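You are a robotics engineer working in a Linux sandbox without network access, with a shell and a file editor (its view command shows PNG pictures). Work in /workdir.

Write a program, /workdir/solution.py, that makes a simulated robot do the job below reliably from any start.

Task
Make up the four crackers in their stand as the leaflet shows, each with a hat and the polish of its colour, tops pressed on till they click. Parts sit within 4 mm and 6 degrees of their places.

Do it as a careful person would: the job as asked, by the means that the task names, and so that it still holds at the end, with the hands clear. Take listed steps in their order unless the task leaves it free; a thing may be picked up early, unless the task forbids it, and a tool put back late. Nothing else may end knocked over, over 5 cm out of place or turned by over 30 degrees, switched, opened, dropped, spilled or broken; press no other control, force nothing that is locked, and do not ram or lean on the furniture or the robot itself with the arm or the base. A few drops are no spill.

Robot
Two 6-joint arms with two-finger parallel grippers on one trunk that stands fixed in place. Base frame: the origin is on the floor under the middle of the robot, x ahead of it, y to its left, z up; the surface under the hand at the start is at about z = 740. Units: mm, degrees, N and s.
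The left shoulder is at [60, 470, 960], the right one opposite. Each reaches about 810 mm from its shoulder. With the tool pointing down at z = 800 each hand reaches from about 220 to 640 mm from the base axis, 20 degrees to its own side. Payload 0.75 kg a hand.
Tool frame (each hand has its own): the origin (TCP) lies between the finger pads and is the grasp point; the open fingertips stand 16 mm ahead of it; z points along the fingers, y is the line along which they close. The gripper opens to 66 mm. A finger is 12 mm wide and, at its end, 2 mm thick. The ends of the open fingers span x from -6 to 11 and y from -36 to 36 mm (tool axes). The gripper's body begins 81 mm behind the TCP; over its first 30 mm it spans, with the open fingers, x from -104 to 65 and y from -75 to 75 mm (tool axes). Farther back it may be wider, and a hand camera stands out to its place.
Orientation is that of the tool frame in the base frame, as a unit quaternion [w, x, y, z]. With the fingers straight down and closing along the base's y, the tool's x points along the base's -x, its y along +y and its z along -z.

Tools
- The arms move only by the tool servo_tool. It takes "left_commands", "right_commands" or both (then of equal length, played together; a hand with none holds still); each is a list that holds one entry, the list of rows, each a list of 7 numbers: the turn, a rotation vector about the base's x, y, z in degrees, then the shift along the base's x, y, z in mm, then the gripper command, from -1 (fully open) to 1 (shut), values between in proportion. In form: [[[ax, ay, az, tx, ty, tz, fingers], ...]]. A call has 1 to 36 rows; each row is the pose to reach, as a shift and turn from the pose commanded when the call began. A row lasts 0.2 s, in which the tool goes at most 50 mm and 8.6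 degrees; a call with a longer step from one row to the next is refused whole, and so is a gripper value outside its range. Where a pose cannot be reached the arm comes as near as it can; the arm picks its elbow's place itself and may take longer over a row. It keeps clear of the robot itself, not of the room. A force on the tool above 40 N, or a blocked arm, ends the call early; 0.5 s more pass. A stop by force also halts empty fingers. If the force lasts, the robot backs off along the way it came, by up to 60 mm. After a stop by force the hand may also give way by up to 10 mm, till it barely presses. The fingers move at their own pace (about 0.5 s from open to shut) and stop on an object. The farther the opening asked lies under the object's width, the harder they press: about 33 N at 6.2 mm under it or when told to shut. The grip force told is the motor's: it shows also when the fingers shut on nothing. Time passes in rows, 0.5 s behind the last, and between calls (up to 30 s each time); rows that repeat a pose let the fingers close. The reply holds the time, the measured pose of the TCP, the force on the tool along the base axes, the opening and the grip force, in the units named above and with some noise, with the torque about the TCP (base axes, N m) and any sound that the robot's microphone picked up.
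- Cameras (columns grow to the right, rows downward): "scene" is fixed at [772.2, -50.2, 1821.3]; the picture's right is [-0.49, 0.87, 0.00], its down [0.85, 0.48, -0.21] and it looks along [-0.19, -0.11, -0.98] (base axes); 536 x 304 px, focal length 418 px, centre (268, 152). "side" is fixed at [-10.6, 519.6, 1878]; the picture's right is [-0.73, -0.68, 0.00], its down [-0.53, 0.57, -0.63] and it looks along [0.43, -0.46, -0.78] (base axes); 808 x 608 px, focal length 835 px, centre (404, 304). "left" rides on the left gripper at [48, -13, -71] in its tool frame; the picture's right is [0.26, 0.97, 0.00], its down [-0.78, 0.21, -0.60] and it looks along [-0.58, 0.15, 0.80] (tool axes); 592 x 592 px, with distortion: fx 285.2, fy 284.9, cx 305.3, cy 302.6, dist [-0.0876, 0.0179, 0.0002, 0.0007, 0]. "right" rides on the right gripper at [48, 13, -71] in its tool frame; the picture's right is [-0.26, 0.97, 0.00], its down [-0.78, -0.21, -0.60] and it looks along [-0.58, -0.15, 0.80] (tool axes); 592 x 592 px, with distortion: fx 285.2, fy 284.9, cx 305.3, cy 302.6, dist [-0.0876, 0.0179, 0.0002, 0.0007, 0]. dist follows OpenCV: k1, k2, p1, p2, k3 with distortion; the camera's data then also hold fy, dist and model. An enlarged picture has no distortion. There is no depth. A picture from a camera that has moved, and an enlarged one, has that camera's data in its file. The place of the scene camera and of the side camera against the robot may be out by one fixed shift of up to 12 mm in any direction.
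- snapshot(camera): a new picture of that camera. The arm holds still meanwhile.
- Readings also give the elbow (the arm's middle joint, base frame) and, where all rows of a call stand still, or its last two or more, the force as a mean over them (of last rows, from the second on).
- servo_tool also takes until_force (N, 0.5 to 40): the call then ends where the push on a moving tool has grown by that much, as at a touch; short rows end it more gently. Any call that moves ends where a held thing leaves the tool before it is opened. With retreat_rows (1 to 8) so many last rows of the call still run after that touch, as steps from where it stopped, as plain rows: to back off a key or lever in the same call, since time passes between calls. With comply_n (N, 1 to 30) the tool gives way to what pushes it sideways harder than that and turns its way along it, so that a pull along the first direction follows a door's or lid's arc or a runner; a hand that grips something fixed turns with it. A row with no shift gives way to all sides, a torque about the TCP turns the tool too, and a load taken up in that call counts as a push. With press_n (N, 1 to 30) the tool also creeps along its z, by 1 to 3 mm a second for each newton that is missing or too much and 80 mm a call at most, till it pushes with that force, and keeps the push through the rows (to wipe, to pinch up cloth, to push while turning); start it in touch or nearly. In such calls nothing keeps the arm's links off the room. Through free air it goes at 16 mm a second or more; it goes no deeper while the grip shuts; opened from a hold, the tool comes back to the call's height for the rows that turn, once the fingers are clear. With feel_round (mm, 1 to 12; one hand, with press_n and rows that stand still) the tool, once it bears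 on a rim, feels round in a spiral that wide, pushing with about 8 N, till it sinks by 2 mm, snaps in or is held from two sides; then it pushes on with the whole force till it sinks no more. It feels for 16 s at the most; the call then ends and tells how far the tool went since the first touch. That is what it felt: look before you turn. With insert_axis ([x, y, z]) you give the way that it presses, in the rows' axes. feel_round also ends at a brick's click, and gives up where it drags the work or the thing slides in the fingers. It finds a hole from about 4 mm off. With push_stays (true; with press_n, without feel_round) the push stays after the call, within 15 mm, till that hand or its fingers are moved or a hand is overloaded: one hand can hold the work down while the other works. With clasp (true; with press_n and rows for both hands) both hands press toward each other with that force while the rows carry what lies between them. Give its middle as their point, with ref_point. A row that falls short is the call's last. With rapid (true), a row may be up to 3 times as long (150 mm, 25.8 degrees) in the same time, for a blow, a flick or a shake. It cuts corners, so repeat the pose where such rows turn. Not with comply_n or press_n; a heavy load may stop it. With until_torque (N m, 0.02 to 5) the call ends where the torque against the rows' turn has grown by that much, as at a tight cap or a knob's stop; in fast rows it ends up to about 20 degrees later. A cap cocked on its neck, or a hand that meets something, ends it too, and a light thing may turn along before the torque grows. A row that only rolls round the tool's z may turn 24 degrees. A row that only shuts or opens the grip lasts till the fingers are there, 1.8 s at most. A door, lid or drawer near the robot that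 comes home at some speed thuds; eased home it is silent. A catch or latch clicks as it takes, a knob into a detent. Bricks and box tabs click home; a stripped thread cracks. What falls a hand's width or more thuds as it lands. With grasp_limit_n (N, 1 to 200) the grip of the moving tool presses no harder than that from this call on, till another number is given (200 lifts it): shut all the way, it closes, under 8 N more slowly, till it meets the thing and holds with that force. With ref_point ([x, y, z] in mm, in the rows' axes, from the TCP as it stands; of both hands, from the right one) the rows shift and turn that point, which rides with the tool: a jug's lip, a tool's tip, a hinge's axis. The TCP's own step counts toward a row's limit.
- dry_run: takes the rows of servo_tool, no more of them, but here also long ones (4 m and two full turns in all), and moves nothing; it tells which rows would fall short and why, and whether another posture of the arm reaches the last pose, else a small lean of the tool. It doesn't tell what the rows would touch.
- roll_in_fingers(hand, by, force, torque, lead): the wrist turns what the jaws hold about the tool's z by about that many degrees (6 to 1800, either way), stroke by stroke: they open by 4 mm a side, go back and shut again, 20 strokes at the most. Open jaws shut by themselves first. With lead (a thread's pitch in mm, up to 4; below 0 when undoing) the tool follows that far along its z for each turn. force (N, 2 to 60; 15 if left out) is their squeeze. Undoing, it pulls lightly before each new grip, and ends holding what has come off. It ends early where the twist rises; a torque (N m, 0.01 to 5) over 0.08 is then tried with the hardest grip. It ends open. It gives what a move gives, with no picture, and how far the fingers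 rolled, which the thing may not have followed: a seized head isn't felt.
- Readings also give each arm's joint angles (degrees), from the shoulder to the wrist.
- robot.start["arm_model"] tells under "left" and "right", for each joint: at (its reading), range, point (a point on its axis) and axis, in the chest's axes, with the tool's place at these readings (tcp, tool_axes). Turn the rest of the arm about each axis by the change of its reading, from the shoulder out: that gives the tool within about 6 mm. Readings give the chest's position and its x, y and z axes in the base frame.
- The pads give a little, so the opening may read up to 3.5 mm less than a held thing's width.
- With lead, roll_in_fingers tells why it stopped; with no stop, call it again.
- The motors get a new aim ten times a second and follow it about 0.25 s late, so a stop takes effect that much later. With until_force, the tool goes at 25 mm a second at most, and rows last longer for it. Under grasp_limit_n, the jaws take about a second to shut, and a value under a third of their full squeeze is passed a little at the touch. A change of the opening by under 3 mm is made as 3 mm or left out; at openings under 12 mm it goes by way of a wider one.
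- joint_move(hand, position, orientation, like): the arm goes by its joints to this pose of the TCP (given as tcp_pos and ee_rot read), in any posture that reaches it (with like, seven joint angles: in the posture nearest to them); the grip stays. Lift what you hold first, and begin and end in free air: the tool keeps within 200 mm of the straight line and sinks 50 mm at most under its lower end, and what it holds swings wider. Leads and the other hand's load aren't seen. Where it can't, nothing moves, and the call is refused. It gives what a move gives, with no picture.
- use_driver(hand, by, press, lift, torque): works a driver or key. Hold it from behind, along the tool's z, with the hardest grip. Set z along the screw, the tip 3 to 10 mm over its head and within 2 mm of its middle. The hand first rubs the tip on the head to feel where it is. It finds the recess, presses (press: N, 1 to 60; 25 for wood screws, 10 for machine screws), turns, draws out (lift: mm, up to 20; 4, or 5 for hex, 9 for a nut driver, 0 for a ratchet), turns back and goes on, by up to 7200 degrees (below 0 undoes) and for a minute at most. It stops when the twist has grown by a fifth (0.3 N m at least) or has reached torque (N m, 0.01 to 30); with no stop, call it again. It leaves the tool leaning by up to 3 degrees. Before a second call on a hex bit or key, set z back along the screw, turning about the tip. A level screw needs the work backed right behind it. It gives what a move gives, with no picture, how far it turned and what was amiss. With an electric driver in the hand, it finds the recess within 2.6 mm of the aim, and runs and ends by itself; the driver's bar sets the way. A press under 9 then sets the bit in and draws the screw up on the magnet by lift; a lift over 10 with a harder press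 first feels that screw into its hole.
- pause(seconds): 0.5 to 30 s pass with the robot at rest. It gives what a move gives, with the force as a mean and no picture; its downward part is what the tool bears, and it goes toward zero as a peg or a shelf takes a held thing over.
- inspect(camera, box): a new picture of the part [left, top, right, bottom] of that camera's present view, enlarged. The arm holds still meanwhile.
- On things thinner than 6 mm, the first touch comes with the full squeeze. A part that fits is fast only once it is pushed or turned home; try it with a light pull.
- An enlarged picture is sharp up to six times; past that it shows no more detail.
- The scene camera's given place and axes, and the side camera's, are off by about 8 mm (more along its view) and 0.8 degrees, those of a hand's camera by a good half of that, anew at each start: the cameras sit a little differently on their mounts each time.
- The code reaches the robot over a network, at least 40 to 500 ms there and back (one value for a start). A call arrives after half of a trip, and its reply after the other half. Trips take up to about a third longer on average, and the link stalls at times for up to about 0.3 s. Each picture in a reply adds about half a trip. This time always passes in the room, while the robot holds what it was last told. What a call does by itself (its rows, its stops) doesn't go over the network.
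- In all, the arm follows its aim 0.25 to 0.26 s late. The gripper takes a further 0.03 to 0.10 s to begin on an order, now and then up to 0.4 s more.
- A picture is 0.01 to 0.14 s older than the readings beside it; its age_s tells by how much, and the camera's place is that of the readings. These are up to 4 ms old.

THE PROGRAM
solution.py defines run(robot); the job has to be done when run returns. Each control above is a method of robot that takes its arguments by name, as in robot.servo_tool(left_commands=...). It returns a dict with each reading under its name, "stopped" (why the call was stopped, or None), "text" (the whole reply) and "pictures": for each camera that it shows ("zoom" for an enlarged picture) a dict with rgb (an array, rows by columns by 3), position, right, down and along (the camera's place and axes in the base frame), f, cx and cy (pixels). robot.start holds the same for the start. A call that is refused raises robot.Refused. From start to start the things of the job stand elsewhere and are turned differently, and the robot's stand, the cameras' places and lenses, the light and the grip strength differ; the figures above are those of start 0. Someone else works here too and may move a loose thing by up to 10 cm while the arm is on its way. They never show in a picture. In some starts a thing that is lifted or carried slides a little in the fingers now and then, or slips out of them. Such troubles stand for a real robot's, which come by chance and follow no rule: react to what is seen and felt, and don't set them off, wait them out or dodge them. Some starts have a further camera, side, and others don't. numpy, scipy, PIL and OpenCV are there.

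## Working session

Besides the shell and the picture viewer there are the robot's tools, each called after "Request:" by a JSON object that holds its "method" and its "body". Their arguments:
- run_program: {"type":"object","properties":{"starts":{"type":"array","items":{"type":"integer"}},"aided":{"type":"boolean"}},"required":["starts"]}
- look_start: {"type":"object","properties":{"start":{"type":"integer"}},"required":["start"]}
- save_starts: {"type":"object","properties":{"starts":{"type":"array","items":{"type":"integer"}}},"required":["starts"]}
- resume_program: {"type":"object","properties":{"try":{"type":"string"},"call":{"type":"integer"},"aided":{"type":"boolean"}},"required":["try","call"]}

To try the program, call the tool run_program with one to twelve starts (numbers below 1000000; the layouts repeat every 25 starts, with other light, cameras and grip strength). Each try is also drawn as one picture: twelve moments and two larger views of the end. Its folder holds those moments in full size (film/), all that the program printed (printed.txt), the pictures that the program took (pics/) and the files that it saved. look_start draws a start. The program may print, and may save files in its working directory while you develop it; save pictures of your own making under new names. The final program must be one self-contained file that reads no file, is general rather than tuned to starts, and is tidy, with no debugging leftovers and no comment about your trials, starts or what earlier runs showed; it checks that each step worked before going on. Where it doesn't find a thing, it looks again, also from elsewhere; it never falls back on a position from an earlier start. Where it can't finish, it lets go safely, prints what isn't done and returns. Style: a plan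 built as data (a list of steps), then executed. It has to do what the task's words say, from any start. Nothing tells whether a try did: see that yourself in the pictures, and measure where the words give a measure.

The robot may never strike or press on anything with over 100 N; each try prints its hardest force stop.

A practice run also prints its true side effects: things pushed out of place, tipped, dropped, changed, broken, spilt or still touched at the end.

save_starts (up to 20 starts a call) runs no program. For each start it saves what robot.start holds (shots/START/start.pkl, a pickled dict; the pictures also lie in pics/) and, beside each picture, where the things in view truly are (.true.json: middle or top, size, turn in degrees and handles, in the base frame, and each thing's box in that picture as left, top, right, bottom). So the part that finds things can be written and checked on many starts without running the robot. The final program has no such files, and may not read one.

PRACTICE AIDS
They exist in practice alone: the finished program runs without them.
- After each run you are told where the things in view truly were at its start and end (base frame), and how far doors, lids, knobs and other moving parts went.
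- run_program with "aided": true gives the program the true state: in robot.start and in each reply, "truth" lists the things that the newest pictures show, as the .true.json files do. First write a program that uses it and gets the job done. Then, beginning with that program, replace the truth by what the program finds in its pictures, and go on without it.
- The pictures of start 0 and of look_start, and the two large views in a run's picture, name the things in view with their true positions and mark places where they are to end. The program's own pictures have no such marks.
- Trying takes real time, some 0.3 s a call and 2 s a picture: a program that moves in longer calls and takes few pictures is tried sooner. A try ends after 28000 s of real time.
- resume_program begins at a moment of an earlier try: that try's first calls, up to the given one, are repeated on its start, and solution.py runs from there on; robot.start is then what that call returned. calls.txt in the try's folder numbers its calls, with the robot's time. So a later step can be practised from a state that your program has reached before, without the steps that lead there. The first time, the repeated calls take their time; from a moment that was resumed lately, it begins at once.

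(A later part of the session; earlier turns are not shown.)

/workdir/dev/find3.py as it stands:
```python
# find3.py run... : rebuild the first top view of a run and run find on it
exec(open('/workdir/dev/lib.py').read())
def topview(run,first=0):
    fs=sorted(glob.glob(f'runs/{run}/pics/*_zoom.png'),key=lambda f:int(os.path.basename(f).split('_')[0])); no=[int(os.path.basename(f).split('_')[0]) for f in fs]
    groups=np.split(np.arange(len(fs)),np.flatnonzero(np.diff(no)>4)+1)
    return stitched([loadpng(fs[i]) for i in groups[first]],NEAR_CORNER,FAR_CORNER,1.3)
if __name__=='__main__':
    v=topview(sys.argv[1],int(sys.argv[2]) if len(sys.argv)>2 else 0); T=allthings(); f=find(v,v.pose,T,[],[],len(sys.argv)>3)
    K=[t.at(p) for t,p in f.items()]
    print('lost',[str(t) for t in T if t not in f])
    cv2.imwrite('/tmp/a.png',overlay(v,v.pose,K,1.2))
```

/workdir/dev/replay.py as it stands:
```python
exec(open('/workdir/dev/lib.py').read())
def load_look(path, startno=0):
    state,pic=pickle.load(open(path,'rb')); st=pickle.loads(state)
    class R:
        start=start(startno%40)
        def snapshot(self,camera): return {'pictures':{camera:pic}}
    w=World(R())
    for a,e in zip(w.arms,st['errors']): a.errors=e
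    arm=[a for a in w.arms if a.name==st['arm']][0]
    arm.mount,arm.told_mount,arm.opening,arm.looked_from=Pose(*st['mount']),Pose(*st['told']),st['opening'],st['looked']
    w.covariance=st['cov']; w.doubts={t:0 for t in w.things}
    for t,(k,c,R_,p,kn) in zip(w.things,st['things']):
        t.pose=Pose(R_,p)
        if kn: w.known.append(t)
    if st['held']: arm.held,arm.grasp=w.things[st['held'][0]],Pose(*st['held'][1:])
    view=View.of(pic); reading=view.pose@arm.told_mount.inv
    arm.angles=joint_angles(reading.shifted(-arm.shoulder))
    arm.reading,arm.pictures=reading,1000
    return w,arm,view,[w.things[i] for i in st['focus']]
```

```bash
cd /workdir && cat src/h_job.py
```

```text
# ------------------------------------------------------------------------------------- the job

# Where the hands go to look the table over: bearing from the shoulder (inward), reach, height, roll and lean.
LOOKOUTS = ((40, 330, 1040, 0, 0), (70, 380, 1020, -35, 12), (40, 500, 1020, 30, -12), (5, 400, 1030, -20, 10))


def backed(tool, by):
    return tool.shifted(-by * tool.axis)


class Hands:
    """What the arms do with one part. Each action looks whether it has worked, and raises Trouble if it hasn't."""

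    def __init__(self, world, crackers):
        self.world, self.crackers = world, crackers
        self.way_back = {}  # for an arm that is among the things, the pose to which it can go straight back

    def park(self, *arms):
        for arm in arms:
            if np.abs(arm.angles - arm.parked).max() > 8:
                arm.follow(route(arm, arm.parked, self.world.known))

    def travel(self, arm, pose):
        self.park(*[other for other in self.world.arms if other is not arm])
        arm.follow(route(arm, arm.angles_for(pose), self.world.known))

    def hover(self, arm, azimuth, reach, height, roll=0, lean=0):
        """Holds the open hand over the table, at this bearing and reach from the shoulder."""
        pose = hand_pose((arm.shoulder + reach * heading(azimuth)) * [1, 1, 0] + height * Z, azimuth, 0)
        arm.grip = WIDE_OPEN
        self.travel(arm, pose @ Pose(about(X, lean) @ about(Z, roll)))

    def go_back(self, arm):
        arm.move(self.way_back.pop(arm))

    def watch(self, arm, *things):
        """Takes a look, in which these things have to be about where they are believed."""
        if arm.held and not arm.holding:
            raise Trouble(f"{arm.held} has slipped out of the fingers")
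        matches = self.world.look(arm, [thing for thing in things if thing is not arm.held])
        for thing in things:
            if matches.get(thing, 1) < MISSING:
                self.world.refute(thing)
                raise Trouble(f"{thing} is not where it was")

    def grasp(self, arm, thing, pick):
        how, hold, lead = HANDLING[thing.kind], thing.pose.inv @ pick, np.zeros(3)
        arm.grip = wide_enough(thing.kind)
        self.travel(arm, backed(pick, BACK_OFF))
        self.way_back[arm] = arm.pose
        self.world.loosen(thing, resting_spread(thing, 1.5))
        self.watch(arm, thing)
        for _ in range(3):
            arm.move(backed(thing.pose @ hold, 28))
            self.watch(arm, thing)
            arm.move((thing.pose @ hold).shifted(lead))
            self.watch(arm, thing)
            miss = arm.pose(BITE) - (thing.pose @ hold)(BITE)
            if length(miss) < 3.8:
                break
            lead = np.clip(lead - 0.6 * miss, -4, 4)
        self.world.stirred = True
        arm.set_grip(0, how.squeeze)
        if not how.width - 12 < arm.opening < how.width + 4:
            raise Trouble(f"the fingers closed to {arm.opening:.0f} mm on {thing}")
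        arm.held, arm.grasp = thing, arm.pose.inv @ thing.pose
        self.world.forget(thing)

    def take(self, carry):
        self.grasp(carry.arm, carry.thing, carry.pick)
        self.way_back[carry.arm] = carry.arm.pose.shifted(carry.rise * Z)
        self.go_back(carry.arm)
        self.watch(carry.arm)

    def let_go(self, arm, pose, spread):
        thing, arm.held = arm.held, None
        self.world.put(thing, pose, spread)
        self.way_back[arm] = backed(arm.pose, BACK_OFF)
        arm.set_grip(wide_enough(thing.kind))
        self.go_back(arm)

    def placing(self, arm, stations):
        """The pose, spin included, at which the arm can best put what it holds at one of the stations."""
        ratings = [station.rate(arm, arm.held, arm.grasp[None]) for station in stations]
        costs, tools = min(ratings, key=lambda rating: rating[0][0], default=([np.inf], None))
        if not np.isfinite(costs[0]):
            raise Trouble(f"{arm.held} lies so in the fingers that it cannot be put there")
        return tools[0] @ arm.grasp

    def set_down(self, arm, place):
        thing = arm.held
        self.travel(arm, place.shifted(LIFT * Z) @ arm.grasp.inv)
        self.way_back[arm] = arm.pose
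        for height in (14, -1.5):
            self.watch(arm)
            arm.move(place.shifted(height * Z) @ arm.grasp.inv, 8)
            if arm.pose(arm.grasp.p)[2] > place.p[2] + height + 8:  # it has met something early
                break
        self.let_go(arm, place, resting_spread(thing.at(place), 3))
        self.watch(arm, thing)

    def put_aside(self, arm):
        """Sets the held part down anywhere: standing if it can be, else lying, else as it is held."""
        thing, ways, place = arm.held, resting_ways(arm.held), None
        around = self.world.known + (self.crackers.to_come("top") if self.world.stand in self.world.known else [])
        as_held = on_table(thing, hand_pose(0 * Z, -40 * arm.side, 25).R @ arm.grasp.R)
        for count, resting in ((12, ways[:1]), (6, ways[1::4]), (12, [as_held])):
            with suppress(Trouble):
                place = place or self.placing(arm, free_places(self.world.arms, thing, around, count, resting))
        if place is None:
            raise Trouble(f"there is no place to set {thing} down")
        self.set_down(arm, place)

    def aim(self, arm, mouth):
        """Steers the held part's end over a mouth by the light joints, then lowers it in by the shoulder alone."""
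        end = arm.grasp.p
        for tolerance in (0.5, 0.6, 0.7, 0.8, 1.0, 1.3, np.inf):
            slopes, way = levers(arm.angles + arm.errors[:6], end), mouth - arm.pose(end)
            aside = (way - slopes[1] * min(way[2], 0) / slopes[1, 2])[:2]
            if length(aside) < tolerance:
                break
            ease = np.array([0.1, 0, 0, 1, 1, 0])
            change = ease * np.linalg.lstsq((slopes[:, :2] * ease[:, None]).T, aside, rcond=None)[0]
            arm.step(change * (length(slopes * change[:, None]) > 0.25))
        arm.step(np.eye(6)[1] * (way[2] - 7) / slopes[1, 2])

    def holding_at(self, arm, point):
        """The tool's pose with the held part upright and its lower end at a point."""
        turned = arm.pose.R @ arm.grasp.R
        return Pose(swing(turned[:, 2], Z) @ turned, point) @ arm.grasp.inv

    def watch_seat(self, arm, colour, *things):
        """Takes a look at the held part and at its cracker, which may have been pushed. Gives the part's seat."""
        self.world.loosen(self.world.stand, resting_spread(self.world.stand, 1) * [1, 1, 0, 0, 0, 1])
        self.crackers.settle(colour)
        self.watch(arm, arm.held, *things)
        return self.crackers.seat(arm.held.kind, colour).p

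    def enter(self, arm, colour, farther):
        """Tries to put the held part's end into its host, aiming so many millimetres farther from the camera.

        Gives the part's seat if it is in, else None.
        """
        thing, how, crackers = arm.held, HANDLING[arm.held.kind], self.crackers
        host, depth = crackers.host(thing.kind, colour), how.mouth - how.seat
        if abs(arm.grasp.inv(BITE)[2] - how.bites[0]) > 20:
            raise Trouble(f"{thing} has slid too far in the fingers")
        place = self.placing(arm, [crackers.goal(thing, colour, self.world.known)])
        self.travel(arm, place.shifted((how.hover - how.seat - how.drop) * Z) @ arm.grasp.inv)
        self.way_back[arm] = arm.pose
        seat = self.watch_seat(arm, colour, *[host] * (host is self.world.stand))
        arm.move(self.holding_at(arm, seat + (depth + 11) * Z), 8)
        seat = self.watch_seat(arm, colour, host)
        self.aim(arm, seat + depth * Z + farther * unit((seat - arm.camera().p) * [1, 1, 0]))
        for radius in (2, None):
            self.watch_seat(arm, colour)
            if arm.pose(arm.grasp.p)[2] < seat[2] + depth - 4.5:
                return seat
            if radius:
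                arm.wiggle(arm.grasp.p, radius, 2)
        self.way_back[arm] = arm.pose.shifted((how.hover - how.mouth) * Z)
        self.go_back(arm)
        self.watch_seat(arm, colour)
        return None

    def lower(self, arm, colour, seat):
        """Lowers the held part in its host, as far as it goes with the fingers clear of the host."""
        thing, host = arm.held, self.crackers.host(arm.held.kind, colour)
        skin = np.vstack([finger_skin(opening) for opening in np.linspace(arm.opening, wide_enough(thing.kind), 4)])
        drop = next((height for height in range(20) if not HANDLING[thing.kind].drop
                     or distance(host, self.holding_at(arm, seat + height * Z)(skin)).min() > 3), 20)
        for radius in (0, 0, 1.5, 2):
            arm.move(self.holding_at(arm, seat + drop * Z), 8)
            if radius:
                arm.wiggle(arm.grasp.p, radius, 0)
            self.watch_seat(arm, colour)
            left = arm.pose(arm.grasp.p)[2] - seat[2]
            if left < drop + 3.5:
                return
            if thing.kind == "hat" and left < 25:  # wedged by the fingers; let go without load, it slides home
                return arm.move(self.holding_at(arm, seat + (left + 2) * Z), 8)
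        raise Trouble(f"{thing} sticks on its way in")

    def press(self, arm):
        """Presses the held top down, harder and harder, till it clicks or slides in the fingers."""
        angles, start, aside, squeeze = arm.angles, arm.pose(BITE), np.zeros(3), HANDLING["top"].squeeze
        for push in np.arange(2.0, 32, 2):
            moved = arm.pose(BITE) - start
            if arm.clicked or moved[2] < -12:
                break
            aside -= 0.3 * moved * [1, 1, 0]
            arm.bear(angles, aside - push * Z, min(squeeze + push, 32))
        arm.bear(arm.angles, np.zeros(3), squeeze)

    def check_height(self, arm, thing, colour):
        """Looks how far a fitted part is above its seat, or gives None. One that is too high counts as loose again."""
        self.crackers.settle(colour)
        height = self.world.height_of(arm, thing)
        if height:
            del self.crackers.fitted[thing.kind, colour]
            self.world.put(thing, thing.pose.shifted(height * Z), 2 * SEATED_SPREAD)
        return height

    def leave(self, arm, colour):
        """Lets go of a part in its place. A click tells that it sits there, else a look has to."""
        thing, crackers = arm.held, self.crackers
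        crackers.fitted[thing.kind, colour] = thing
        if thing.kind == "top" and arm.clicked:
            crackers.clicked.add(colour)
        self.let_go(arm, crackers.seat(thing.kind, colour), SEATED_SPREAD)
        height = 0 if colour in crackers.clicked else self.check_height(arm, thing, colour)
        if height != 0:
            raise Trouble(f"{thing} sits {height:.0f} mm too high" if height else f"{thing} does not show in its place")

    def look_into(self, thing, colour):
        """Looks whether a lost part has fallen into its place."""
        how, crackers = HANDLING[thing.kind], self.crackers
        carry = crackers.way_in(thing.at(crackers.seat(thing.kind, colour)), colour)
        carry.arm.grip = WIDE_OPEN
        self.travel(carry.arm, backed(carry.pick, BACK_OFF).shifted((how.mouth - how.seat) * Z))
        crackers.fitted[thing.kind, colour] = thing
        if self.check_height(carry.arm, thing, colour) is None:
            del crackers.fitted[thing.kind, colour]
            self.world.forget(thing)

    def insert(self, arm, colour):
        thing, arm.clicked = arm.held, False
        seats = (self.enter(arm, colour, farther) for farther in (0, 0, 1.5, -1.5))
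        seat = next((seat for seat in seats if seat is not None), None)
        if seat is None:
            raise Trouble(f"{thing} does not go into its place")
        try:
            self.lower(arm, colour, seat)
            if thing.kind == "top":
                self.press(arm)
        except Trouble:
            if arm.holding and not arm.clicked:  # else it may well be in its place
                raise
        self.leave(arm, colour)

    def withdraw(self, arm):
        """Takes the hand out from among the things, holding on only to what it carries."""
        arm.rest()
        if arm.grip == 0 and not (arm.held and arm.holding):
            arm.held = None
            arm.set_grip(min(arm.opening + 18, WIDE_OPEN))
        if arm in self.way_back:
            self.go_back(arm)
        if arm.held:
            self.watch(arm)


class Job:
    """The actions that the plan is made of."""

    TRIES = 8

    def __init__(self, robot):
        self.world, self.errors, self.upset = World(robot), (Trouble, robot.Refused), False
        self.crackers = Crackers(self.world)
        self.hands = Hands(self.world, self.crackers)
        self.asides = itertools.cycle((0, -15, 12))  # each tour is by other places than the last

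    def attempt(self, step):
        """Carries out a step, recovering from trouble and trying again. Tells whether it got done."""
        for _ in range(self.TRIES):
            try:
                if self.upset:
                    self.recover()
                getattr(self, step.action)(*step.part)
                return True
            except self.errors as trouble:
                print(f"{step}: {trouble}")
                self.upset = True
        return False

    def recover(self):
        """After trouble: gets the hands clear and empty, and finds out where things are now."""
        for arm in self.world.arms:
            self.hands.withdraw(arm)
        self.survey()
        for arm in self.world.arms:
            if arm.held:
                self.hands.put_aside(arm)
        self.look_around()
        self.upset = False

    def survey(self):
        self.hands.park(*self.world.arms)
        self.world.survey(self.crackers.covered())
        self.crackers.review()

    def tour(self):
        """Looks the table over with the hands' cameras. This also shows how the arms differ from their readings."""
        aside = next(self.asides)
        for arm, (inward, *lookout) in itertools.product(self.world.arms, LOOKOUTS):
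            self.hands.hover(arm, -arm.side * (inward + aside), *lookout)
            self.world.scan(arm, self.crackers.loose())
            self.crackers.review()

    def look_around(self):
        """A tour, a look at each part that it has not borne out, and another tour if something is lost then."""
        self.tour()
        for thing in self.crackers.loose():
            if self.world.doubts[thing]:
                arm = min(self.world.arms, key=lambda arm: length(thing.middle - arm.shoulder))
                way = thing.middle - arm.shoulder
                self.hands.hover(arm, bearing(way), np.clip(length(way[:2]), 300, 500), 1020)
                if self.world.look(arm, [thing]).get(thing, 1) < MISSING:
                    self.world.refute(thing)
        if self.world.lost:
            self.tour()

    def carry_out(self, carry, colour=None):
        self.hands.take(carry)
        if carry.station.hosts:
            self.hands.insert(carry.arm, colour)
        else:
            self.hands.set_down(carry.arm, self.hands.placing(carry.arm, [carry.station]))

    def find(self):
        """Finds the things, first from above and then from near by."""
        self.survey()
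        self.look_around()
        if self.world.lost:
            raise Trouble(f"{self.world.lost[0]} is not to be seen")

    def free(self):
        """Sets aside the parts that would be out of reach behind the crackers."""
        for _ in self.world.things:
            carry = self.crackers.next_to_free()
            if carry is None:
                return
            self.carry_out(carry)

    def fit(self, kind, colour):
        """Puts a part in its place, and before it any earlier one of its cracker that has come out."""
        if self.world.stand in self.world.lost:
            raise Trouble("the stand is not to be seen")
        for due in PARTS[:PARTS.index(kind) + 1]:
            lost = suiting(self.world.lost, due, colour)
            if lost and (due, colour) not in self.crackers.fitted:
                self.hands.look_into(lost[0], colour)
            for carries in itertools.count():
                if (due, colour) in self.crackers.fitted:
                    break
                if carries > 9:
                    raise Trouble(f"the {due} gets no nearer to its place")
                self.carry_out(self.crackers.next_to_fit(due, colour), colour)

    def click(self, kind, colour):
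        """Presses a top again that has not clicked."""
        self.fit(kind, colour)
        if colour not in self.crackers.clicked:
            top = self.crackers.fitted[kind, colour]
            carry = self.crackers.way_in(top, colour)
            if not carry.station.hosts or not np.isfinite(carry.cost):
                raise Trouble(f"{top} is out of reach")
            self.hands.grasp(carry.arm, top, carry.pick)
            carry.arm.clicked = False
            with suppress(Trouble):
                self.hands.press(carry.arm)
            self.hands.leave(carry.arm, colour)
        if colour not in self.crackers.clicked:
            raise Trouble("no click was heard")

    def finish(self):
        self.hands.park(*self.world.arms)


@dataclass(frozen=True)
class Step:
    """An action of the Job, and the part (kind, colour) that it is for."""

    action: str
    part: tuple = ()

    def __str__(self):
        return self.action + (f" the {self.part[0]} of the {COLOURS[self.part[1]]} cracker" if self.part else "")


def make_plan(job):
    """The leaflet's steps. In each, the socket that is hardest to reach comes first."""
    order = sorted(COLOURS, key=lambda colour: -min(length(job.crackers.seat("base", colour).p - arm.shoulder)
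                                                   for arm in job.world.arms))
    return [Step("free"),
            *[Step("fit", (kind, colour)) for kind in PARTS for colour in order],
            Step("survey"),
            *[Step("click", ("top", colour)) for colour in order]]


def run(robot):
    job, held_up = Job(robot), set()
    job.attempt(Step("find"))
    if all(thing.kind in PARTS for thing in job.world.lost):
        for step in make_plan(job):
            cracker = step.part[1:]
            if not (step.action == "fit" and cracker in held_up) and not job.attempt(step):
                held_up.add(cracker)
    job.attempt(Step("finish"))
    for lack in job.crackers.undone():
        print(f"Not done: {lack}.")
```

```bash
cd /workdir && cat src/d_arm.py; cat dev/x_dbg.py dev/x_drop.py dev/x_drop2.py dev/build.sh dev/ov.sh
```

```text
# ---------------------------------------------------------------------------------------- arms

UPPER_ARM, CRANK, FOREARM, HAND = np.hypot(300, 59.55), np.degrees(np.arctan2(59.55, 300)), 300.0, 199.7
FLANGE = np.array([[0, 0, 1.0], [0, 1, 0], [-1, 0, 0]])
# The joint angles kept to: short of the end stops, of the stretched elbow and of the straight wrist.
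LOWEST, HIGHEST = np.array([-150, -85, 24, -160, 11, -165.0]), np.array([150, 69.5, 158, 160, 118, 165.0])
SAG = np.array([0, 0.155, 0.056, 0.33, 0.155, 0])  # degrees that a joint gives way, for each unit of the hand's lever
PLAY = np.array([0.15, 0.58, 0.5, 0.26, 0.3, 0.18])  # degrees that a command must lead to overcome friction,
PLAY_BY_SAG = np.array([0, 0.46, 0, 0, 0, 0])  # and how that grows with the load
STIFFNESS = np.array([43, 265, 227, 10, 37, 10.0])  # N m per radian
WIDE_OPEN = 66.0


class Trouble(Exception):
    """A step did not go as it should."""


def links(angles):
    """The elbow, the wrist, the tool's pose and the joints' axes, seen from the shoulder."""
    q = np.moveaxis(np.asarray(angles, float), -1, 0)
    waist = about(Z, q[0])
    forearm = waist @ about(Y, q[1] + q[2] - 90)
    rolled = forearm @ about(X, q[3])
    bent = rolled @ about(Y, q[4])
    elbow = (waist @ about(Y, q[1] + CRANK))[..., 2] * UPPER_ARM
    wrist = elbow + forearm[..., 0] * FOREARM
    axes = np.stack([waist[..., 2], waist[..., 1], waist[..., 1], rolled[..., 0], bent[..., 1], bent[..., 0]], -2)
    return elbow, wrist, Pose(bent @ about(X, q[5]) @ FLANGE, wrist + bent[..., 0] * HAND), axes


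def joint_angles(tool):
    """The joint angles for tool poses seen from the shoulder; NaN where they are out of reach."""
    wrist = tool.p - tool.axis * HAND
    far, waist = length(wrist), bearing(wrist)
    with np.errstate(invalid="ignore"):
        rise = np.arcsin(wrist[..., 2] / far) + np.arccos((UPPER_ARM**2 + far**2 - FOREARM**2) / (2 * UPPER_ARM * far))
        elbow = np.degrees(np.arccos((far**2 - UPPER_ARM**2 - FOREARM**2) / (2 * UPPER_ARM * FOREARM))) + CRANK
    shoulder = 90 - np.degrees(rise) - CRANK
    m = about(Y, 90 - shoulder - elbow) @ about(Z, -waist) @ tool.R @ FLANGE.T
    hand = np.arctan2(m[..., 1, 0], -m[..., 2, 0]), np.arccos(m[..., 0, 0].clip(-1, 1)), np.arctan2(m[..., 0, 1], m[..., 0, 2])
    return np.stack([waist, shoulder, elbow, *np.degrees(hand)], -1)


def levers(angles, point=(0, 0, 0)):
    """How far a point of the tool moves, in millimetres, for a degree of each joint."""
    elbow, wrist, tool, axes = links(angles)
    return np.radians(np.cross(axes, tool(point) - [0 * elbow, 0 * elbow, elbow, wrist, wrist, wrist]))


def within_limits(angles):
    return ((angles >= LOWEST) & (angles <= HIGHEST)).all(-1)


def hand_pose(position, azimuth, tilt):
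    """The tool pointing down, then tilted toward the azimuth."""
    return Pose(about(Z, azimuth) @ about(Y, 180 - tilt), position)


class Arm:
    """One arm: what it reads, what it is told, and how far both lie from the truth."""

    # The spread of its hidden errors: of the joints' zeros, of its stand's pose and of the tool's pose.
    SPREAD = np.array([2, 1, 1.5, 3, 2, 1.5] + [4, 4, 3, 0.5, 0.5, 0.3] + [1, 1, 1.5, 0.3, 0.3, 0.3])

    # What these errors leave unexplained between one posture and another, put down to the tool's pose.
    WOBBLE = np.array([0.0] * 12 + [0.6, 0.6, 0.6, 0.15, 0.15, 0.15])

    def __init__(self, robot, name, side):
        self.robot, self.name, self.side = robot, name, side
        self.shoulder, self.mirror = np.array([60, 470 * side, 960.0]), np.array([-side, 1, 1, -side, 1, -side])
        self.errors, self.more_sag, self.more_play = np.zeros(18), np.zeros(6), np.zeros(6)
        self.held, self.grasp, self.grip, self.clicked = None, None, WIDE_OPEN, False
        self.parked = np.array([50.0 * side, -45, 120, 0, 65, 0])
        self.read(robot.start)
        self.aim, self.looked_from = self.command(self.angles), self.angles
        self.view, self.pictures = View.of(robot.start["pictures"][name]), 1
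        self.told_mount = self.reading.inv @ self.view.pose
        self.mount, self.mount_quality = fit_mount(self.view, self.told_mount, self.opening)

    def read(self, reply):
        w, x, y, z = reply[f"{self.name}_ee_rot"]
        self.angles = np.delete(reply[f"{self.name}_joint angles"], 2) * self.mirror
        self.note(Pose(Rotation.from_quat([x, y, z, w]).as_matrix(), reply[f"{self.name}_tcp_pos"]), 0.03)
        self.opening = reply[f"{self.name}_opening"]
        self.force = np.array(reply.get(f"{self.name}_mean force", reply[f"{self.name}_force"]))

    def note(self, reading, doubt=0.3):
        """Refines the joint angles, known to so many degrees, by a reading of the tool's pose."""
        _, _, tool, axes = links(self.angles)
        slopes = np.c_[levers(self.angles), axes]
        weighted = slopes / np.array([0.1, 0.1, 0.1, 0.05, 0.05, 0.05]) ** 2
        self.reading = reading
        self.angles = self.angles + np.linalg.solve(weighted @ slopes.T + np.eye(6) / doubt**2,
                                                    weighted @ tool.shifted(self.shoulder).twist_to(reading))

    def snapshot(self):
        """A picture from the hand's camera. Its place tells whether the arm has crept since the last reading."""
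        reply = self.robot.snapshot(camera=self.name)
        self.view, self.pictures = View.of(reply["pictures"][self.name]), self.pictures + 1
        self.listen(reply)
        self.told_mount = self.told_mount.nudged(self.told_mount.twist_to(self.reading.inv @ self.view.pose) / self.pictures)
        self.note(self.view.pose @ self.told_mount.inv)
        return self.view

    def listen(self, reply):
        self.clicked |= any(sound in str(reply.get("heard")) for sound in ("snap", "click"))

    def frames(self, errors=None):
        errors = self.errors if errors is None else errors
        return errors[:6], Pose(p=self.shoulder).nudged(errors[6:12]), Pose().nudged(errors[12:])

    def pose_at(self, angles, errors=None):
        """Where the tool truly is when the joints read so."""
        zeros, stand, tool = self.frames(errors)
        return stand @ links(angles + zeros)[2] @ tool

    def angles_for(self, pose):
        zeros, stand, tool = self.frames()
        return joint_angles(stand.inv @ pose @ tool.inv) - zeros

    @property
    def pose(self):
        return self.pose_at(self.angles)

    def camera(self, errors=None):
        return self.pose_at(self.angles, errors) @ self.mount

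    def nudge(self, change):
        self.errors = self.errors + change

    @property
    def holding(self):
        return self.grip == 0 and self.opening > 6

    def riders(self):
        """The fingers and what they hold, where they are now."""
        return [fingers(self.pose, self.opening)] + ([self.held.at(self.pose @ self.grasp)] if self.held else [])

    def command(self, angles, way=0):
        """What the joints must be told to end at these angles, coming each its way (-1 or 1), or to rest there (0)."""
        sag = -SAG * levers(angles, -80 * Z)[:, 2]
        return angles - sag - self.more_sag + way * (PLAY + PLAY_BY_SAG * np.abs(sag) + self.more_play)

    def heed(self, reply, aim):
        self.read(reply)
        self.listen(reply)
        self.aim = self.angles if reply["stopped"] else aim
        if reply["stopped"]:
            raise Trouble(f"the {self.name} arm was stopped: {reply['stopped']}")
        if "out of reach" in reply["text"]:
            raise Trouble(f"the {self.name} arm fell short")

    def send(self, aims, **options):
        """Commands these joint angles, one row each."""
        for first in range(0, len(aims), 36):
            origin, batch = links(self.aim)[2], aims[first:first + 36]
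            twists = [origin.twist_to(links(aim)[2]) for aim in batch]
            rows = [[*map(float, twist[3:]), *map(float, twist[:3]), 1 - 2 * self.grip / WIDE_OPEN] for twist in twists]
            self.heed(self.robot.servo_tool(**{f"{self.name}_commands": [rows]}, **options), batch[-1])

    def step(self, change):
        """Turns some joints a little and lets the others rest. This ends more exactly than rows do."""
        aim = self.command(self.angles + change, np.sign(change))
        tool = links(aim)[2].shifted(self.shoulder)
        self.heed(self.robot.joint_move(hand=self.name, position=tool.p.tolist(),
                                        orientation=np.roll(Rotation.from_matrix(tool.R).as_quat(), 1).tolist(),
                                        like=np.insert(aim * self.mirror, 2, 0).tolist()), aim)

    def rest(self):
        """Tells the arm to stay where it is, whatever it was told before."""
        self.read(self.robot.pause(seconds=0.5))
        with suppress(Trouble, self.robot.Refused):
            self.step(np.zeros(6))

    def follow(self, path, pace=40.0):
        """Moves the joints along a path, taking up their play wherever they start or turn back."""
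        aims = [self.aim]
        for start, goal in zip([self.angles, *path], path):
            way = np.sign(goal - start) * (np.abs(goal - start) > 0.05)
            if np.abs(aims[-1] - self.command(start, way)).max() > 0.25:
                aims += between(aims[-1], self.command(start, way), 45)
            aims += between(aims[-1], self.command(goal, way), pace)
        self.send(aims[1:] + aims[-1:])
        if pace > 30:
            miss = np.clip(self.angles - goal, -0.4, 0.4) * (np.abs(goal - start) > 3)
            self.more_sag, self.more_play = self.more_sag + 0.08 * miss, self.more_play - 0.08 * way * miss

    def move(self, pose, pace=12.0):
        """Moves the tool along a straight line."""
        start, twist = self.pose, self.pose.twist_to(pose)
        shares = np.linspace(0, 1, int(length(twist[:3]) / 25) + 2)[1:]
        path = [self.angles_for(start.nudged(share * twist)) for share in shares]
        if not (np.abs(np.diff([self.angles, *path], axis=0)) < 60).all():
            raise Trouble(f"the {self.name} arm cannot go straight to where it should")
        self.follow(path, pace)

    def wiggle(self, point, radius, down):
        """Circles a point of the tool sideways, with the shoulder bearing down by so many millimetres more."""
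        slopes = levers(self.angles, point)
        light = np.array([0.1, 0, 0.3, 1, 1, 0])
        solve = light[:, None] * np.linalg.pinv((slopes * light[:, None]).T, 0.1)
        aim, aims = self.aim - np.eye(6)[1] * down / slopes[1, 2], []
        for angle in range(0, 720, 45):
            way = np.tanh(3 * solve @ heading(angle + 90) * length(slopes))
            aims.append(aim + solve @ heading(angle) * radius * min(1, 0.5 + angle / 720) + PLAY * way)
        self.send(aims + [aim] * 2)

    def set_grip(self, opening, force=200):
        self.grip = opening
        self.send([self.aim] * 2, grasp_limit_n=force)

    def bear(self, angles, force, squeeze):
        """Pushes with about this force against what holds the joints at these angles."""
        give = np.degrees(np.degrees(levers(angles) @ force) / 1000 / STIFFNESS)
        aim = self.command(angles, np.clip(give / PLAY, -1, 1)) + give
        self.send(between(self.aim, aim, 8) + [aim] * 2, grasp_limit_n=squeeze)


def between(start, goal, pace):
    """Even steps from one set of joint angles to another, short enough for a row."""
    probe = links(np.linspace(start, goal, 9))[2]
    turns = np.linalg.norm(turn_of(probe.R[1:] @ probe.R[:-1].swapaxes(1, 2)), axis=1)
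    count = max(8 * length(np.diff(probe.p, axis=0)).max() / pace, 8 * turns.max() / min(7.5, pace / 3),
                np.abs(goal - start).max() / 9)
    return list(np.linspace(start, goal, int(count) + 2)[1:])


# ---- development layer (never part of the final program)
import pickle, time, traceback, os
np.set_printoptions(precision=1, suppress=True, linewidth=200)
T0 = time.time(); N = dict(call=0, look=0); LOG = open('log.txt', 'w')
def log(*a):
    print(f"[{N['call']}]", *a, file=LOG, flush=True)
def say(*a):
    log(*a); print(f"[{N['call']}]", *a, flush=True)
class Spy:
    def __init__(s, r): s.r = r; s.start = r.start; s.Refused = r.Refused; s.last = None
    def __getattr__(s, name):
        f = getattr(s.r, name)
        def g(**k):
            rep = f(**k); N['call'] += 1; s.last = rep
            odd = {x: rep[x] for x in rep if x not in s.start and 'mean' not in x and 'joints allow' not in x}
            odd.pop('stops so far', 0)
            if rep.get('stopped') or (odd and name == 'servo_tool'): log('   !!', name, rep.get('stopped'), odd, [l for l in rep['text'].split('\n') if not l.startswith(('clock','left','right','chest'))])
            if name in ('snapshot',): s.pic = rep['pictures']
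            return rep
        return g
def _overlay(view, cam, things, im, col, others=()):
    for t in things:
        o = Outline(view, cam, t, [x for x in list(things) + list(others) if x is not t], spacing=4)
        if len(o):
            for u in o.drawn(view, cam, t.pose)[0] + .5:
                if 0 <= u[0] < im.shape[1] and 0 <= u[1] < im.shape[0]: im[int(u[1]), int(u[0])] = col
    return im
def _short(t): return (COLOURS.get(t.colour, '')[:2] + t.kind[0]) if t.kind in PARTS else t.kind
_look = World.look
def look(self, arm, focus=()):
    before = arm.pose; rel = [arm.pose.inv(t.pose.p) for t in focus]; g0 = arm.grasp; t0 = time.process_time()
    state = pickle.dumps(dict(errors=[a.errors for a in self.arms], cov=self.covariance, things=[(t.kind, t.colour, t.pose.R, t.pose.p, t in self.known) for t in self.things],
                              arm=arm.name, mount=(arm.mount.R, arm.mount.p), told=(arm.told_mount.R, arm.told_mount.p), opening=arm.opening, focus=[self.things.index(t) for t in focus],
                              held=arm.held and (self.things.index(arm.held), arm.grasp.R, arm.grasp.p), looked=arm.looked_from))
    v = _look(self, arm, focus)
    t1 = time.process_time(); N['look'] += 1
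    view = View.of(arm.robot.pic[arm.name]); im = view.image.astype(np.uint8)[:, :, ::-1].copy()
    pickle.dump((state, arm.robot.pic[arm.name]), open(f"L{N['call']:04d}.pkl", 'wb'))
    r = arm.riders(); near = [t for t in self.known if arm.camera().inv(t.middle)[2] > 0]
    _overlay(view, arm.camera(), near, im, (0, 255, 255), r); _overlay(view, arm.camera(), r[1:], im, (255, 255, 0), near + r[:1])
    cv2.imwrite(f"L{N['call']:04d}.jpg", im, [1, 92])
    s = f"   look {arm.name[0]} {t1 - t0:.1f}s jump {before.twist_to(arm.pose)[:3]} " + ' '.join(f"{_short(t)}:{q*100:.0f}" for t, q in v.items() if t in focus or t is arm.held or q < .3)
    for t, a in zip(focus, rel): s += f" | {_short(t)} moved {arm.pose.inv(t.pose.p) - a} at {t.pose.p} ax {t.pose.axis[:2] * 57.3}"
    if arm.held: s += f" | grasp d {g0.twist_to(arm.grasp)} end {arm.pose(arm.grasp.p)}"
    log(s); return v
World.look = look
_move = Arm.move
def move(self, pose, pace=12.0):
    d = self.pose.twist_to(pose); _move(self, pose, pace); log(f"   move {self.name[0]} by {d[:3]} miss {pose.twist_to(self.pose)[:3]} F {self.force} op {self.opening}")
Arm.move = move
_step = Arm.step
def step(self, change):
    if self.grasp is None: return _step(self, change)
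    a, e = self.angles, self.pose(self.grasp.p); want = self.pose_at(a + change)(self.grasp.p); _step(self, change)
    log(f"   step {np.array2string(change, precision=2)} by {want - e} miss {self.pose(self.grasp.p) - want} dq miss {np.array2string(self.angles - a - change, precision=2)} F {self.force}")
Arm.step = step
_grip = Arm.set_grip
def set_grip(self, opening, force=200):
    _grip(self, opening, force); log(f"   grip {opening} {force} -> {self.opening} ff {self.robot.last[self.name + '_finger_force']}")
Arm.set_grip = set_grip
_bear = Arm.bear
def bear(self, angles, force, squeeze):
    _bear(self, angles, force, squeeze); log(f"   bear {force} sq {squeeze} moved {self.pose_at(angles).twist_to(self.pose)} F {self.force} open {self.opening} {'CLICK' if self.clicked else ''}")
Arm.bear = bear
_route = route
def route(arm, goal, things):
    t0 = time.process_time(); p = _route(arm, goal, things); log(f"   route {arm.name[0]} {time.process_time() - t0:.1f}s", *[q.round() for q in p]); return p
def _wrap(name, text, cls=Hands):
    f = getattr(cls, name)
    def g(self, *a, **k):
        if name == 'take': save_state(JOB)
        log(f"{name} {text(*a)} t={time.time() - T0:.0f}"); return f(self, *a, **k)
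    setattr(cls, name, g)
_ws = Hands.watch_seat
def watch_seat(self, arm, colour, *things):
    seat = _ws(self, arm, colour, *things); d = arm.pose(arm.grasp.p) - seat; s = unit((seat - arm.camera().p) * [1, 1, 0]); how = HANDLING[arm.held.kind]
    log(f"   off {arm.held.kind} along {d @ s:.1f} across {d @ np.cross(Z, s):.1f} over mouth {d[2] - how.mouth + how.seat:.1f} tilt {angle_between((arm.pose @ arm.grasp).axis, Z):.1f}"); return seat
Hands.watch_seat = watch_seat
_wig = Arm.wiggle
def wiggle(self, point, radius, down):
    a = self.pose(point); _wig(self, point, radius, down); log(f"   wiggle moved {self.pose(point) - a} F {self.force}")
Arm.wiggle = wiggle
_ho = World.height_of
def height_of(self, arm, thing):
    h = _ho(self, arm, thing); log(f"seated {thing} {h}"); return h
World.height_of = height_of
def _carry(c):
    g = c.pick.inv @ c.thing.pose; b = g.inv(BITE)
    return f"{c.thing} {c.thing.middle} {c.arm.name} tilt {angle_between(g.axis, -Z):.0f} bite {b[2]:.0f}{' shallow' if length(b[:2]) > 1 else ''}{' flip' if g.axis[0] > 0.01 else ''} cost {c.cost:.1f} to {c.station.pose.p}"
_wrap('take', _carry)
_wrap('set_down', lambda a, place: f"{place.p} {place.axis}")
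_wrap('enter', lambda a, col, far: f"{a.held} {COLOURS[col]} {far}")
_wrap('recover', lambda: "", Job)
_wrap('tour', lambda: str([str(t) for t in JOB.world.lost]), Job)
_wrap('hover', lambda a, az, r, h, *o: '' if o else f'CHECK {az:.0f} {r:.0f} ' + str([str(t) for t in JOB.crackers.loose() if JOB.world.doubts[t]]))
_wrap('look_into', lambda t, c: str(t))
_refute = World.refute
def refute(self, thing):
    log(f"REFUTE {thing} {thing.middle} tilt {thing.tilt:.0f}"); _refute(self, thing)
World.refute = refute
_seek = World.seek
def seek(self, view, camera, loose):
    t0 = time.process_time(); f = _seek(self, view, camera, loose)
    if f and len(f) < 6: log(f"FOUND {'hand' if loose < 9 else 'scene'} {time.process_time() - t0:.0f}s", *[f"{t} {t.middle} tilt {t.tilt:.0f};" for t in f])
    return f
World.seek = seek
_survey = World.survey
def survey(self, fitted):
    t0 = time.process_time(); _survey(self, fitted); log(f"survey {time.process_time() - t0:.0f}s lost", [str(t) for t in self.lost])
World.survey = survey
ARM_KEYS = 'errors more_sag more_play aim grip looked_from pictures angles'.split()
def save_state(job):
    w = job.world; P = lambda p: (p.R, p.p)
    pickle.dump(dict(start=job.first, arms=[{k: getattr(a, k) for k in ARM_KEYS} | dict(told=P(a.told_mount)) for a in w.arms], cov=w.covariance, scene=w.scene.errors,
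                     things=[P(t.pose) for t in w.things], known=[w.things.index(t) for t in w.known], clicked=job.crackers.clicked, fitted={k: w.things.index(t) for k, t in job.crackers.fitted.items()}), open(f"S{N['call']:04d}.pkl", 'wb'))
RESUME = None
_init = Job.__init__
def init(self, robot):
    global JOB; JOB = self
    st = RESUME and pickle.load(open(RESUME, 'rb'))
    if st: robot.start = st['start']; N['call'] = int(RESUME[-8:-4])
    _init(self, robot); self.first = robot.start
    if st:
        w = self.world; rep = robot.pause(seconds=0.5); w.covariance, w.scene.errors = st['cov'], st['scene']
        for a, d in zip(w.arms, st['arms']):
            a.told_mount = Pose(*d.pop('told')); a.__dict__.update(d); a.read(rep)
        for t, p in zip(w.things, st['things']): t.pose = Pose(*p)
        w.known = [w.things[i] for i in st['known']]; w.doubts = {t: 0 for t in w.things}; w.stirred = True; self.crackers.fitted.update({k: w.things[i] for k, i in st['fitted'].items()})
        self.find = lambda: None; self.crackers.clicked = st['clicked']
        if any(k[0] == 'base' for k in st['fitted']): self.free = lambda: None
Job.__init__ = init
_print = print
def print(*a, **k):
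    if k: return _print(*a, **k)
    log('TROUBLE', *a); _print(f"[{N['call']}]", *a, flush=True)
def report(world):
    for t in world.known: log(f"   {t} {t.middle} ax {t.pose.axis[:2] * 57.3}")
    for a in world.arms: log('  ', a.name, 'errors', a.errors, 'mountq', a.mount_quality, 'more', a.more_sag * 10, a.more_play * 10)
_run = run
def run(robot):
    try: _run(Spy(robot))
    finally: log('END', f't={time.time() - T0:.0f}'); report(JOB.world)

# ---- forced drops, to test the recovery
DROPS = {'base': 3, 'hat': 3, 'polish': 3, 'top': 3}
_travel = Hands.travel
def travel(self, arm, pose):
    if arm.held:
        DROPS[arm.held.kind] -= 1
        if DROPS[arm.held.kind] == 0:
            self.park(*[o for o in self.world.arms if o is not arm])
            path = route(arm, arm.angles_for(pose), self.world.known); pts = [arm.angles, *path]
            k = int(np.argmax([np.abs(b - a).max() for a, b in zip(pts, pts[1:])]))
            arm.follow(path[:k] + [pts[k] + 0.35 * (pts[k + 1] - pts[k])]); say('DROP', arm.held, arm.pose(arm.grasp.p))
            arm.set_grip(60); arm.set_grip(0, 12); raise Trouble('dropped on purpose')
    _travel(self, arm, pose)
Hands.travel = travel

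# ---- forced drops over the host, to test the recovery
DROPS = {'base': (2, 4), 'hat': (2, 4), 'polish': (2, 4), 'top': (2,)}; COUNT = dict.fromkeys(DROPS, 0)
_ws2 = Hands.watch_seat
def watch_seat(self, arm, colour, *things):
    seat = _ws2(self, arm, colour, *things); kind = arm.held.kind
    if arm.pose(arm.grasp.p)[2] - seat[2] > HANDLING[kind].hover - HANDLING[kind].seat - 8:
        COUNT[kind] += 1
        if COUNT[kind] in DROPS[kind]:
            say('DROP', arm.held, arm.pose(arm.grasp.p) - seat)
            arm.set_grip(60); arm.set_grip(0, 12); raise Trouble('dropped on purpose')
    return seat
Hands.watch_seat = watch_seat
Job.TRIES = 4
#!/bin/bash
# dev/build.sh [extra files]: src/*.py (+ extras) -> solution.py
cd /workdir; cat src/*.py "$@" > solution.py; python -m py_compile solution.py
#!/bin/bash
# overview of runs: troubles, wiggles, re-entries
for r in "$@"; do echo "== $r: takes $(grep -c '\] take' $r/log.txt) enters $(grep -c '\] enter' $r/log.txt) wiggles $(grep -c 'wiggle' $r/log.txt) clicks $(grep CLICK $r/log.txt | awk '{print $1}' | tr -d '[]' | awk 'NR==1||$1>p+8{n++}{p=$1}END{print n}') $(grep '\] END' $r/log.txt)"
grep -E "^\[[0-9]+\] (TROUBLE|hover CHECK|look_into|REFUTE|FOUND|DROP|survey.*lost \['|seated.* (None|[1-9]))" $r/log.txt | cut -c1-150; done
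```

```bash
cd /workdir && dev/ov.sh runs/031_start104 | head -60; cat /tmp/t.py
```

```text
== runs/031_start104: takes 30 enters 29 wiggles 5 clicks 4 [1058] END t=2524
[13] REFUTE gold polish [368.3 -92.3 773. ] tilt 0
[13] FOUND hand 1s gold polish [ 388.9 -105.3  751. ] tilt 90;
[20] REFUTE gold polish [ 390.  -105.2  751. ] tilt 90
[20] FOUND hand 0s gold polish [372.7 -88.5 773. ] tilt 0;
[79] DROP green base [568.  254.4 894.2]
[81] TROUBLE fit the base of the green cracker: dropped on purpose
[94] FOUND scene 18s red top [659.5 282.3 763.4] tilt 90; green base [613.8 143.2 764. ] tilt 90; blue polish [479.2 147.4 751. ] tilt 90;
[259] DROP the hat [ 524.3 -302.3  913.9]
[261] TROUBLE fit the hat of the gold cracker: dropped on purpose
[274] FOUND scene 1s the hat [ 563.9 -305.7  757.1] tilt 90;
[396] DROP gold polish [455.2 -63.5 881.7]
[398] TROUBLE fit the polish of the gold cracker: dropped on purpose
[411] FOUND scene 5s gold polish [495.8   0.7 751. ] tilt 90;
[438] TROUBLE fit the polish of the gold cracker: gold polish lies so in the fingers that it cannot be put there
[486] TROUBLE fit the polish of the gold cracker: gold polish lies so in the fingers that it cannot be put there
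[536] TROUBLE fit the polish of the gold cracker: gold polish lies so in the fingers that it cannot be put there
[584] TROUBLE fit the polish of the gold cracker: gold polish lies so in the fingers that it cannot be put there
[634] TROUBLE fit the polish of the gold cracker: gold polish lies so in the fingers that it cannot be put there
[683] TROUBLE fit the polish of the gold cracker: gold polish lies so in the fingers that it cannot be put there
[733] TROUBLE fit the polish of the gold cracker: gold polish lies so in the fingers that it cannot be put there
[888] DROP blue top [ 447.5 -262.1  909.1]
[890] TROUBLE fit the top of the blue cracker: dropped on purpose
[903] FOUND scene 3s blue top [ 508.  -283.   763.4] tilt 90;
[963] TROUBLE click the top of the gold cracker: gold polish lies so in the fingers that it cannot be put there
__name__='x'
exec(open('/workdir/dev/find3.py').read()); exec(open('/workdir/dev/replay.py').read())
fit_mount=lambda v,m,o:(m,1)
run,k,look,name=sys.argv[1],int(sys.argv[2]),int(sys.argv[3]),sys.argv[4]
w,arm,view,_=load_look(f'runs/{run}/L{look:04d}.pkl',int(run.split('start')[1]))
v=topview(run,k); w.scene.told=v.pose
w.scene.errors=pickle.load(open([f for f in sorted(glob.glob(f'runs/{run}/S*.pkl')) if int(f[-8:-4])<look][-1],'rb'))['scene']; cam=w.scene.camera()
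th=[t for t in w.things if str(t)==name][0]; known=[t for t in w.known if t is not th]
u=v.project(cam,th.middle).astype(int)*3; im=overlay(v,cam,w.known,3); cv2.imwrite(f'/tmp/s{look}.png',im[max(u[1]-296,0):u[1]+296,u[0]-296:u[0]+296])
for ways in (resting_ways,fallen_ways):
    for seen,sc in sorted(sightings(v,cam,th,known,ways),key=lambda x:-x[1])[:5]:
        print(ways.__name__,f"{seen.middle.round()} tilt {seen.tilt:.0f} az {bearing(seen.pose.axis):.0f} score {sc:.1f}",[str(o) for o in known if overlap(seen,o)])
```

```bash
cd /workdir && dev/ov.sh runs/031_start133 runs/031_start141 | head -80; cat dev/sub.py dev/fall1.py
```

```text
== runs/031_start133: takes 25 enters 21 wiggles 6 clicks 4 [779] END t=1923
[21] REFUTE green top [ 252.3 -394.6  763.4] tilt 90
[21] REFUTE blue polish [ 346.7 -396.   773. ] tilt 0
[21] FOUND hand 4s green top [ 252.2 -394.2  763.4] tilt 90; blue polish [ 346.5 -395.9  773. ] tilt 0;
[27] hover CHECK 22 300 ['green top'] t=97
[104] DROP gold base [ 494.1 -296.3  920.3]
[106] TROUBLE fit the base of the gold cracker: dropped on purpose
[120] FOUND scene 3s gold base [ 490.  -255.8  796.4] tilt 156;
[131] REFUTE gold base [ 492.6 -257.5  796. ] tilt 152
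[133] FOUND hand 14s gold base [ 513.4 -252.1  792.5] tilt 126;
[147] TROUBLE fit the base of the gold cracker: the right arm has no free way
[170] REFUTE gold base [ 425. -315.  791.] tilt 0
[170] TROUBLE fit the base of the gold cracker: gold base is not where it was
[183] FOUND scene 6s gold base [ 423.6 -312.7  791. ] tilt 180;
[302] DROP the hat [ 586.2 -351.8  938. ]
[304] TROUBLE fit the hat of the green cracker: dropped on purpose
[318] FOUND scene 1s the hat [ 601.1 -419.2  757.1] tilt 90;
[457] DROP gold polish [ 643.3 -233.4  899.6]
[459] TROUBLE fit the polish of the gold cracker: dropped on purpose
[473] FOUND scene 2s gold polish [ 713.3 -341.2  751. ] tilt 90;
[490] hover CHECK 11 500 ['gold polish'] t=1174
[538] seated blue polish None
[538] TROUBLE fit the polish of the blue cracker: blue polish does not show in its place
[614] DROP green top [ 568.5 -149.8  911.8]
[616] TROUBLE fit the top of the green cracker: dropped on purpose
[622] TROUBLE fit the top of the green cracker: the right arm was stopped: stopped in row 8 (right hand): the held thing left the tool; the commanded 
[636] FOUND scene 3s green top [ 223.7 -286.3  763.4] tilt 90;
== runs/031_start141: takes 31 enters 21 wiggles 7 clicks 4 [911] END t=2057
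[28] hover CHECK 28 500 ['gold polish'] t=85
[109] DROP gold base [ 662.2 -299.1  912.3]
[111] TROUBLE fit the base of the gold cracker: dropped on purpose
[126] FOUND scene 11s gold base [ 720.8 -397.1  764. ] tilt 90;
[265] DROP the hat [ 472.9 -242.   921.9]
[267] TROUBLE fit the hat of the gold cracker: dropped on purpose
[282] FOUND scene 4s green top [ 465.5 -155.5  763.4] tilt 90; the hat [ 506.9 -236.9  764.3] tilt 82;
[412] DROP green polish [392.6   1.2 881.8]
[414] TROUBLE fit the polish of the green cracker: dropped on purpose
[429] FOUND scene 1s green polish [383.7  81.9 751. ] tilt 90;
[472] TROUBLE fit the polish of the green cracker: green polish lies so in the fingers that it cannot be put there
[617] DROP green top [ 420.4 -250.   907.1]
[619] TROUBLE fit the top of the green cracker: dropped on purpose
[634] FOUND scene 2s green top [ 491.3 -258.8  763.4] tilt 90;
[651] REFUTE blue top [ 468.5 -336.6  764.2] tilt 90
[651] FOUND hand 5s blue top [ 457.1 -337.5  763.4] tilt 90;
[651] hover CHECK 18 419 ['blue top'] t=1423
[655] REFUTE green top [ 490.9 -256.5  763.8] tilt 90
[655] TROUBLE fit the top of the green cracker: green top is not where it was
[670] FOUND scene 2s green top [ 491.  -258.6  763.4] tilt 90;
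[693] REFUTE green top [ 491.2 -259.4  764.1] tilt 90
[693] TROUBLE fit the top of the green cracker: green top is not where it was
[708] FOUND scene 2s green top [ 490.9 -258.7  763.4] tilt 90;
[727] REFUTE green top [ 490.8 -256.9  763.8] tilt 90
[727] TROUBLE fit the top of the green cracker: green top is not where it was
[742] FOUND scene 2s green top [ 486.7 -250.6  783.9] tilt 78;
[759] hover CHECK 27 480 ['green top'] t=1613
[761] REFUTE green top [ 487.7 -252.2  779.1] tilt 79
[766] FOUND hand 6s green top [ 423.5 -206.2  798. ] tilt 52;
[773] REFUTE green top [ 424.7 -206.9  797.3] tilt 52
[773] FOUND hand 4s green top [ 481.  -258.6  782. ] tilt 106;
[775] REFUTE green top [ 485.  -256.8  775.4] tilt 103
[775] FOUND hand 4s green top [ 424.5 -234.7  797.6] tilt 38;
[777] REFUTE green top [ 425.  -235.8  794.9] tilt 37
[777] FOUND hand 4s green top [ 485.9 -252.2  781.2] tilt 84;
def sub(p,*pairs):
    p='/workdir/'+p; s=open(p).read()
    for a,b in pairs:
        assert s.count(a)==1,(p,a,s.count(a)); s=s.replace(a,b)
    open(p,'w').write(s)
# fall1.py run survey_index look0 looks... : replay a survey and the following looks with the current code
__name__='x'
exec(open('/workdir/dev/find3.py').read()); exec(open('/workdir/dev/replay.py').read())
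fit_mount=lambda v,m,o:(m,1)
run,k=sys.argv[1],int(sys.argv[2]); no=int(run.split('start')[1]); looks=sys.argv[4:]
w,arm,view,_=load_look(f'runs/{run}/L{int(looks[0]):04d}.pkl',no); w.stirred=int(looks[0])>100; w.doubts={t:1 for t in w.things}
w.forget(*[t for t in w.things if str(t) in sys.argv[3].split(',')])
def show(tag): print(tag,'lost',[str(t) for t in w.lost],*[f"| {t} {t.middle.round()} tilt {t.tilt:.0f} d{w.doubts[t]}" for t in w.known if str(t) in sys.argv[3].split(',')],flush=True)
v=topview(run,k); w.scene.top_view=lambda: v; w.scene.told=v.pose
S=[f for f in sorted(glob.glob(f'runs/{run}/S*.pkl')) if int(f[-8:-4])<int(looks[0])]
if S: w.scene.errors=pickle.load(open(S[-1],'rb'))['scene']
t0=time.time(); S and w.survey([]); show(f'survey {time.time()-t0:.0f}s'); ims=[]
for l in looks:
    w2,a2,view,_=load_look(f'runs/{run}/L{int(l):04d}.pkl',no); a=[x for x in w.arms if x.name==a2.name][0]
    for key in 'robot mount told_mount opening angles reading pictures'.split(): setattr(a,key,getattr(a2,key))
    t0=time.time(); w.scan(a,[t for t in w.known if t.kind in PARTS]); show(f'{l} {time.time()-t0:.0f}s')
    cv2.imwrite(f'/tmp/f{l}.png',overlay(a.view,a.camera(),[t for t in w.known if a.camera().inv(t.middle)[2]>0],others=a.riders()))
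```

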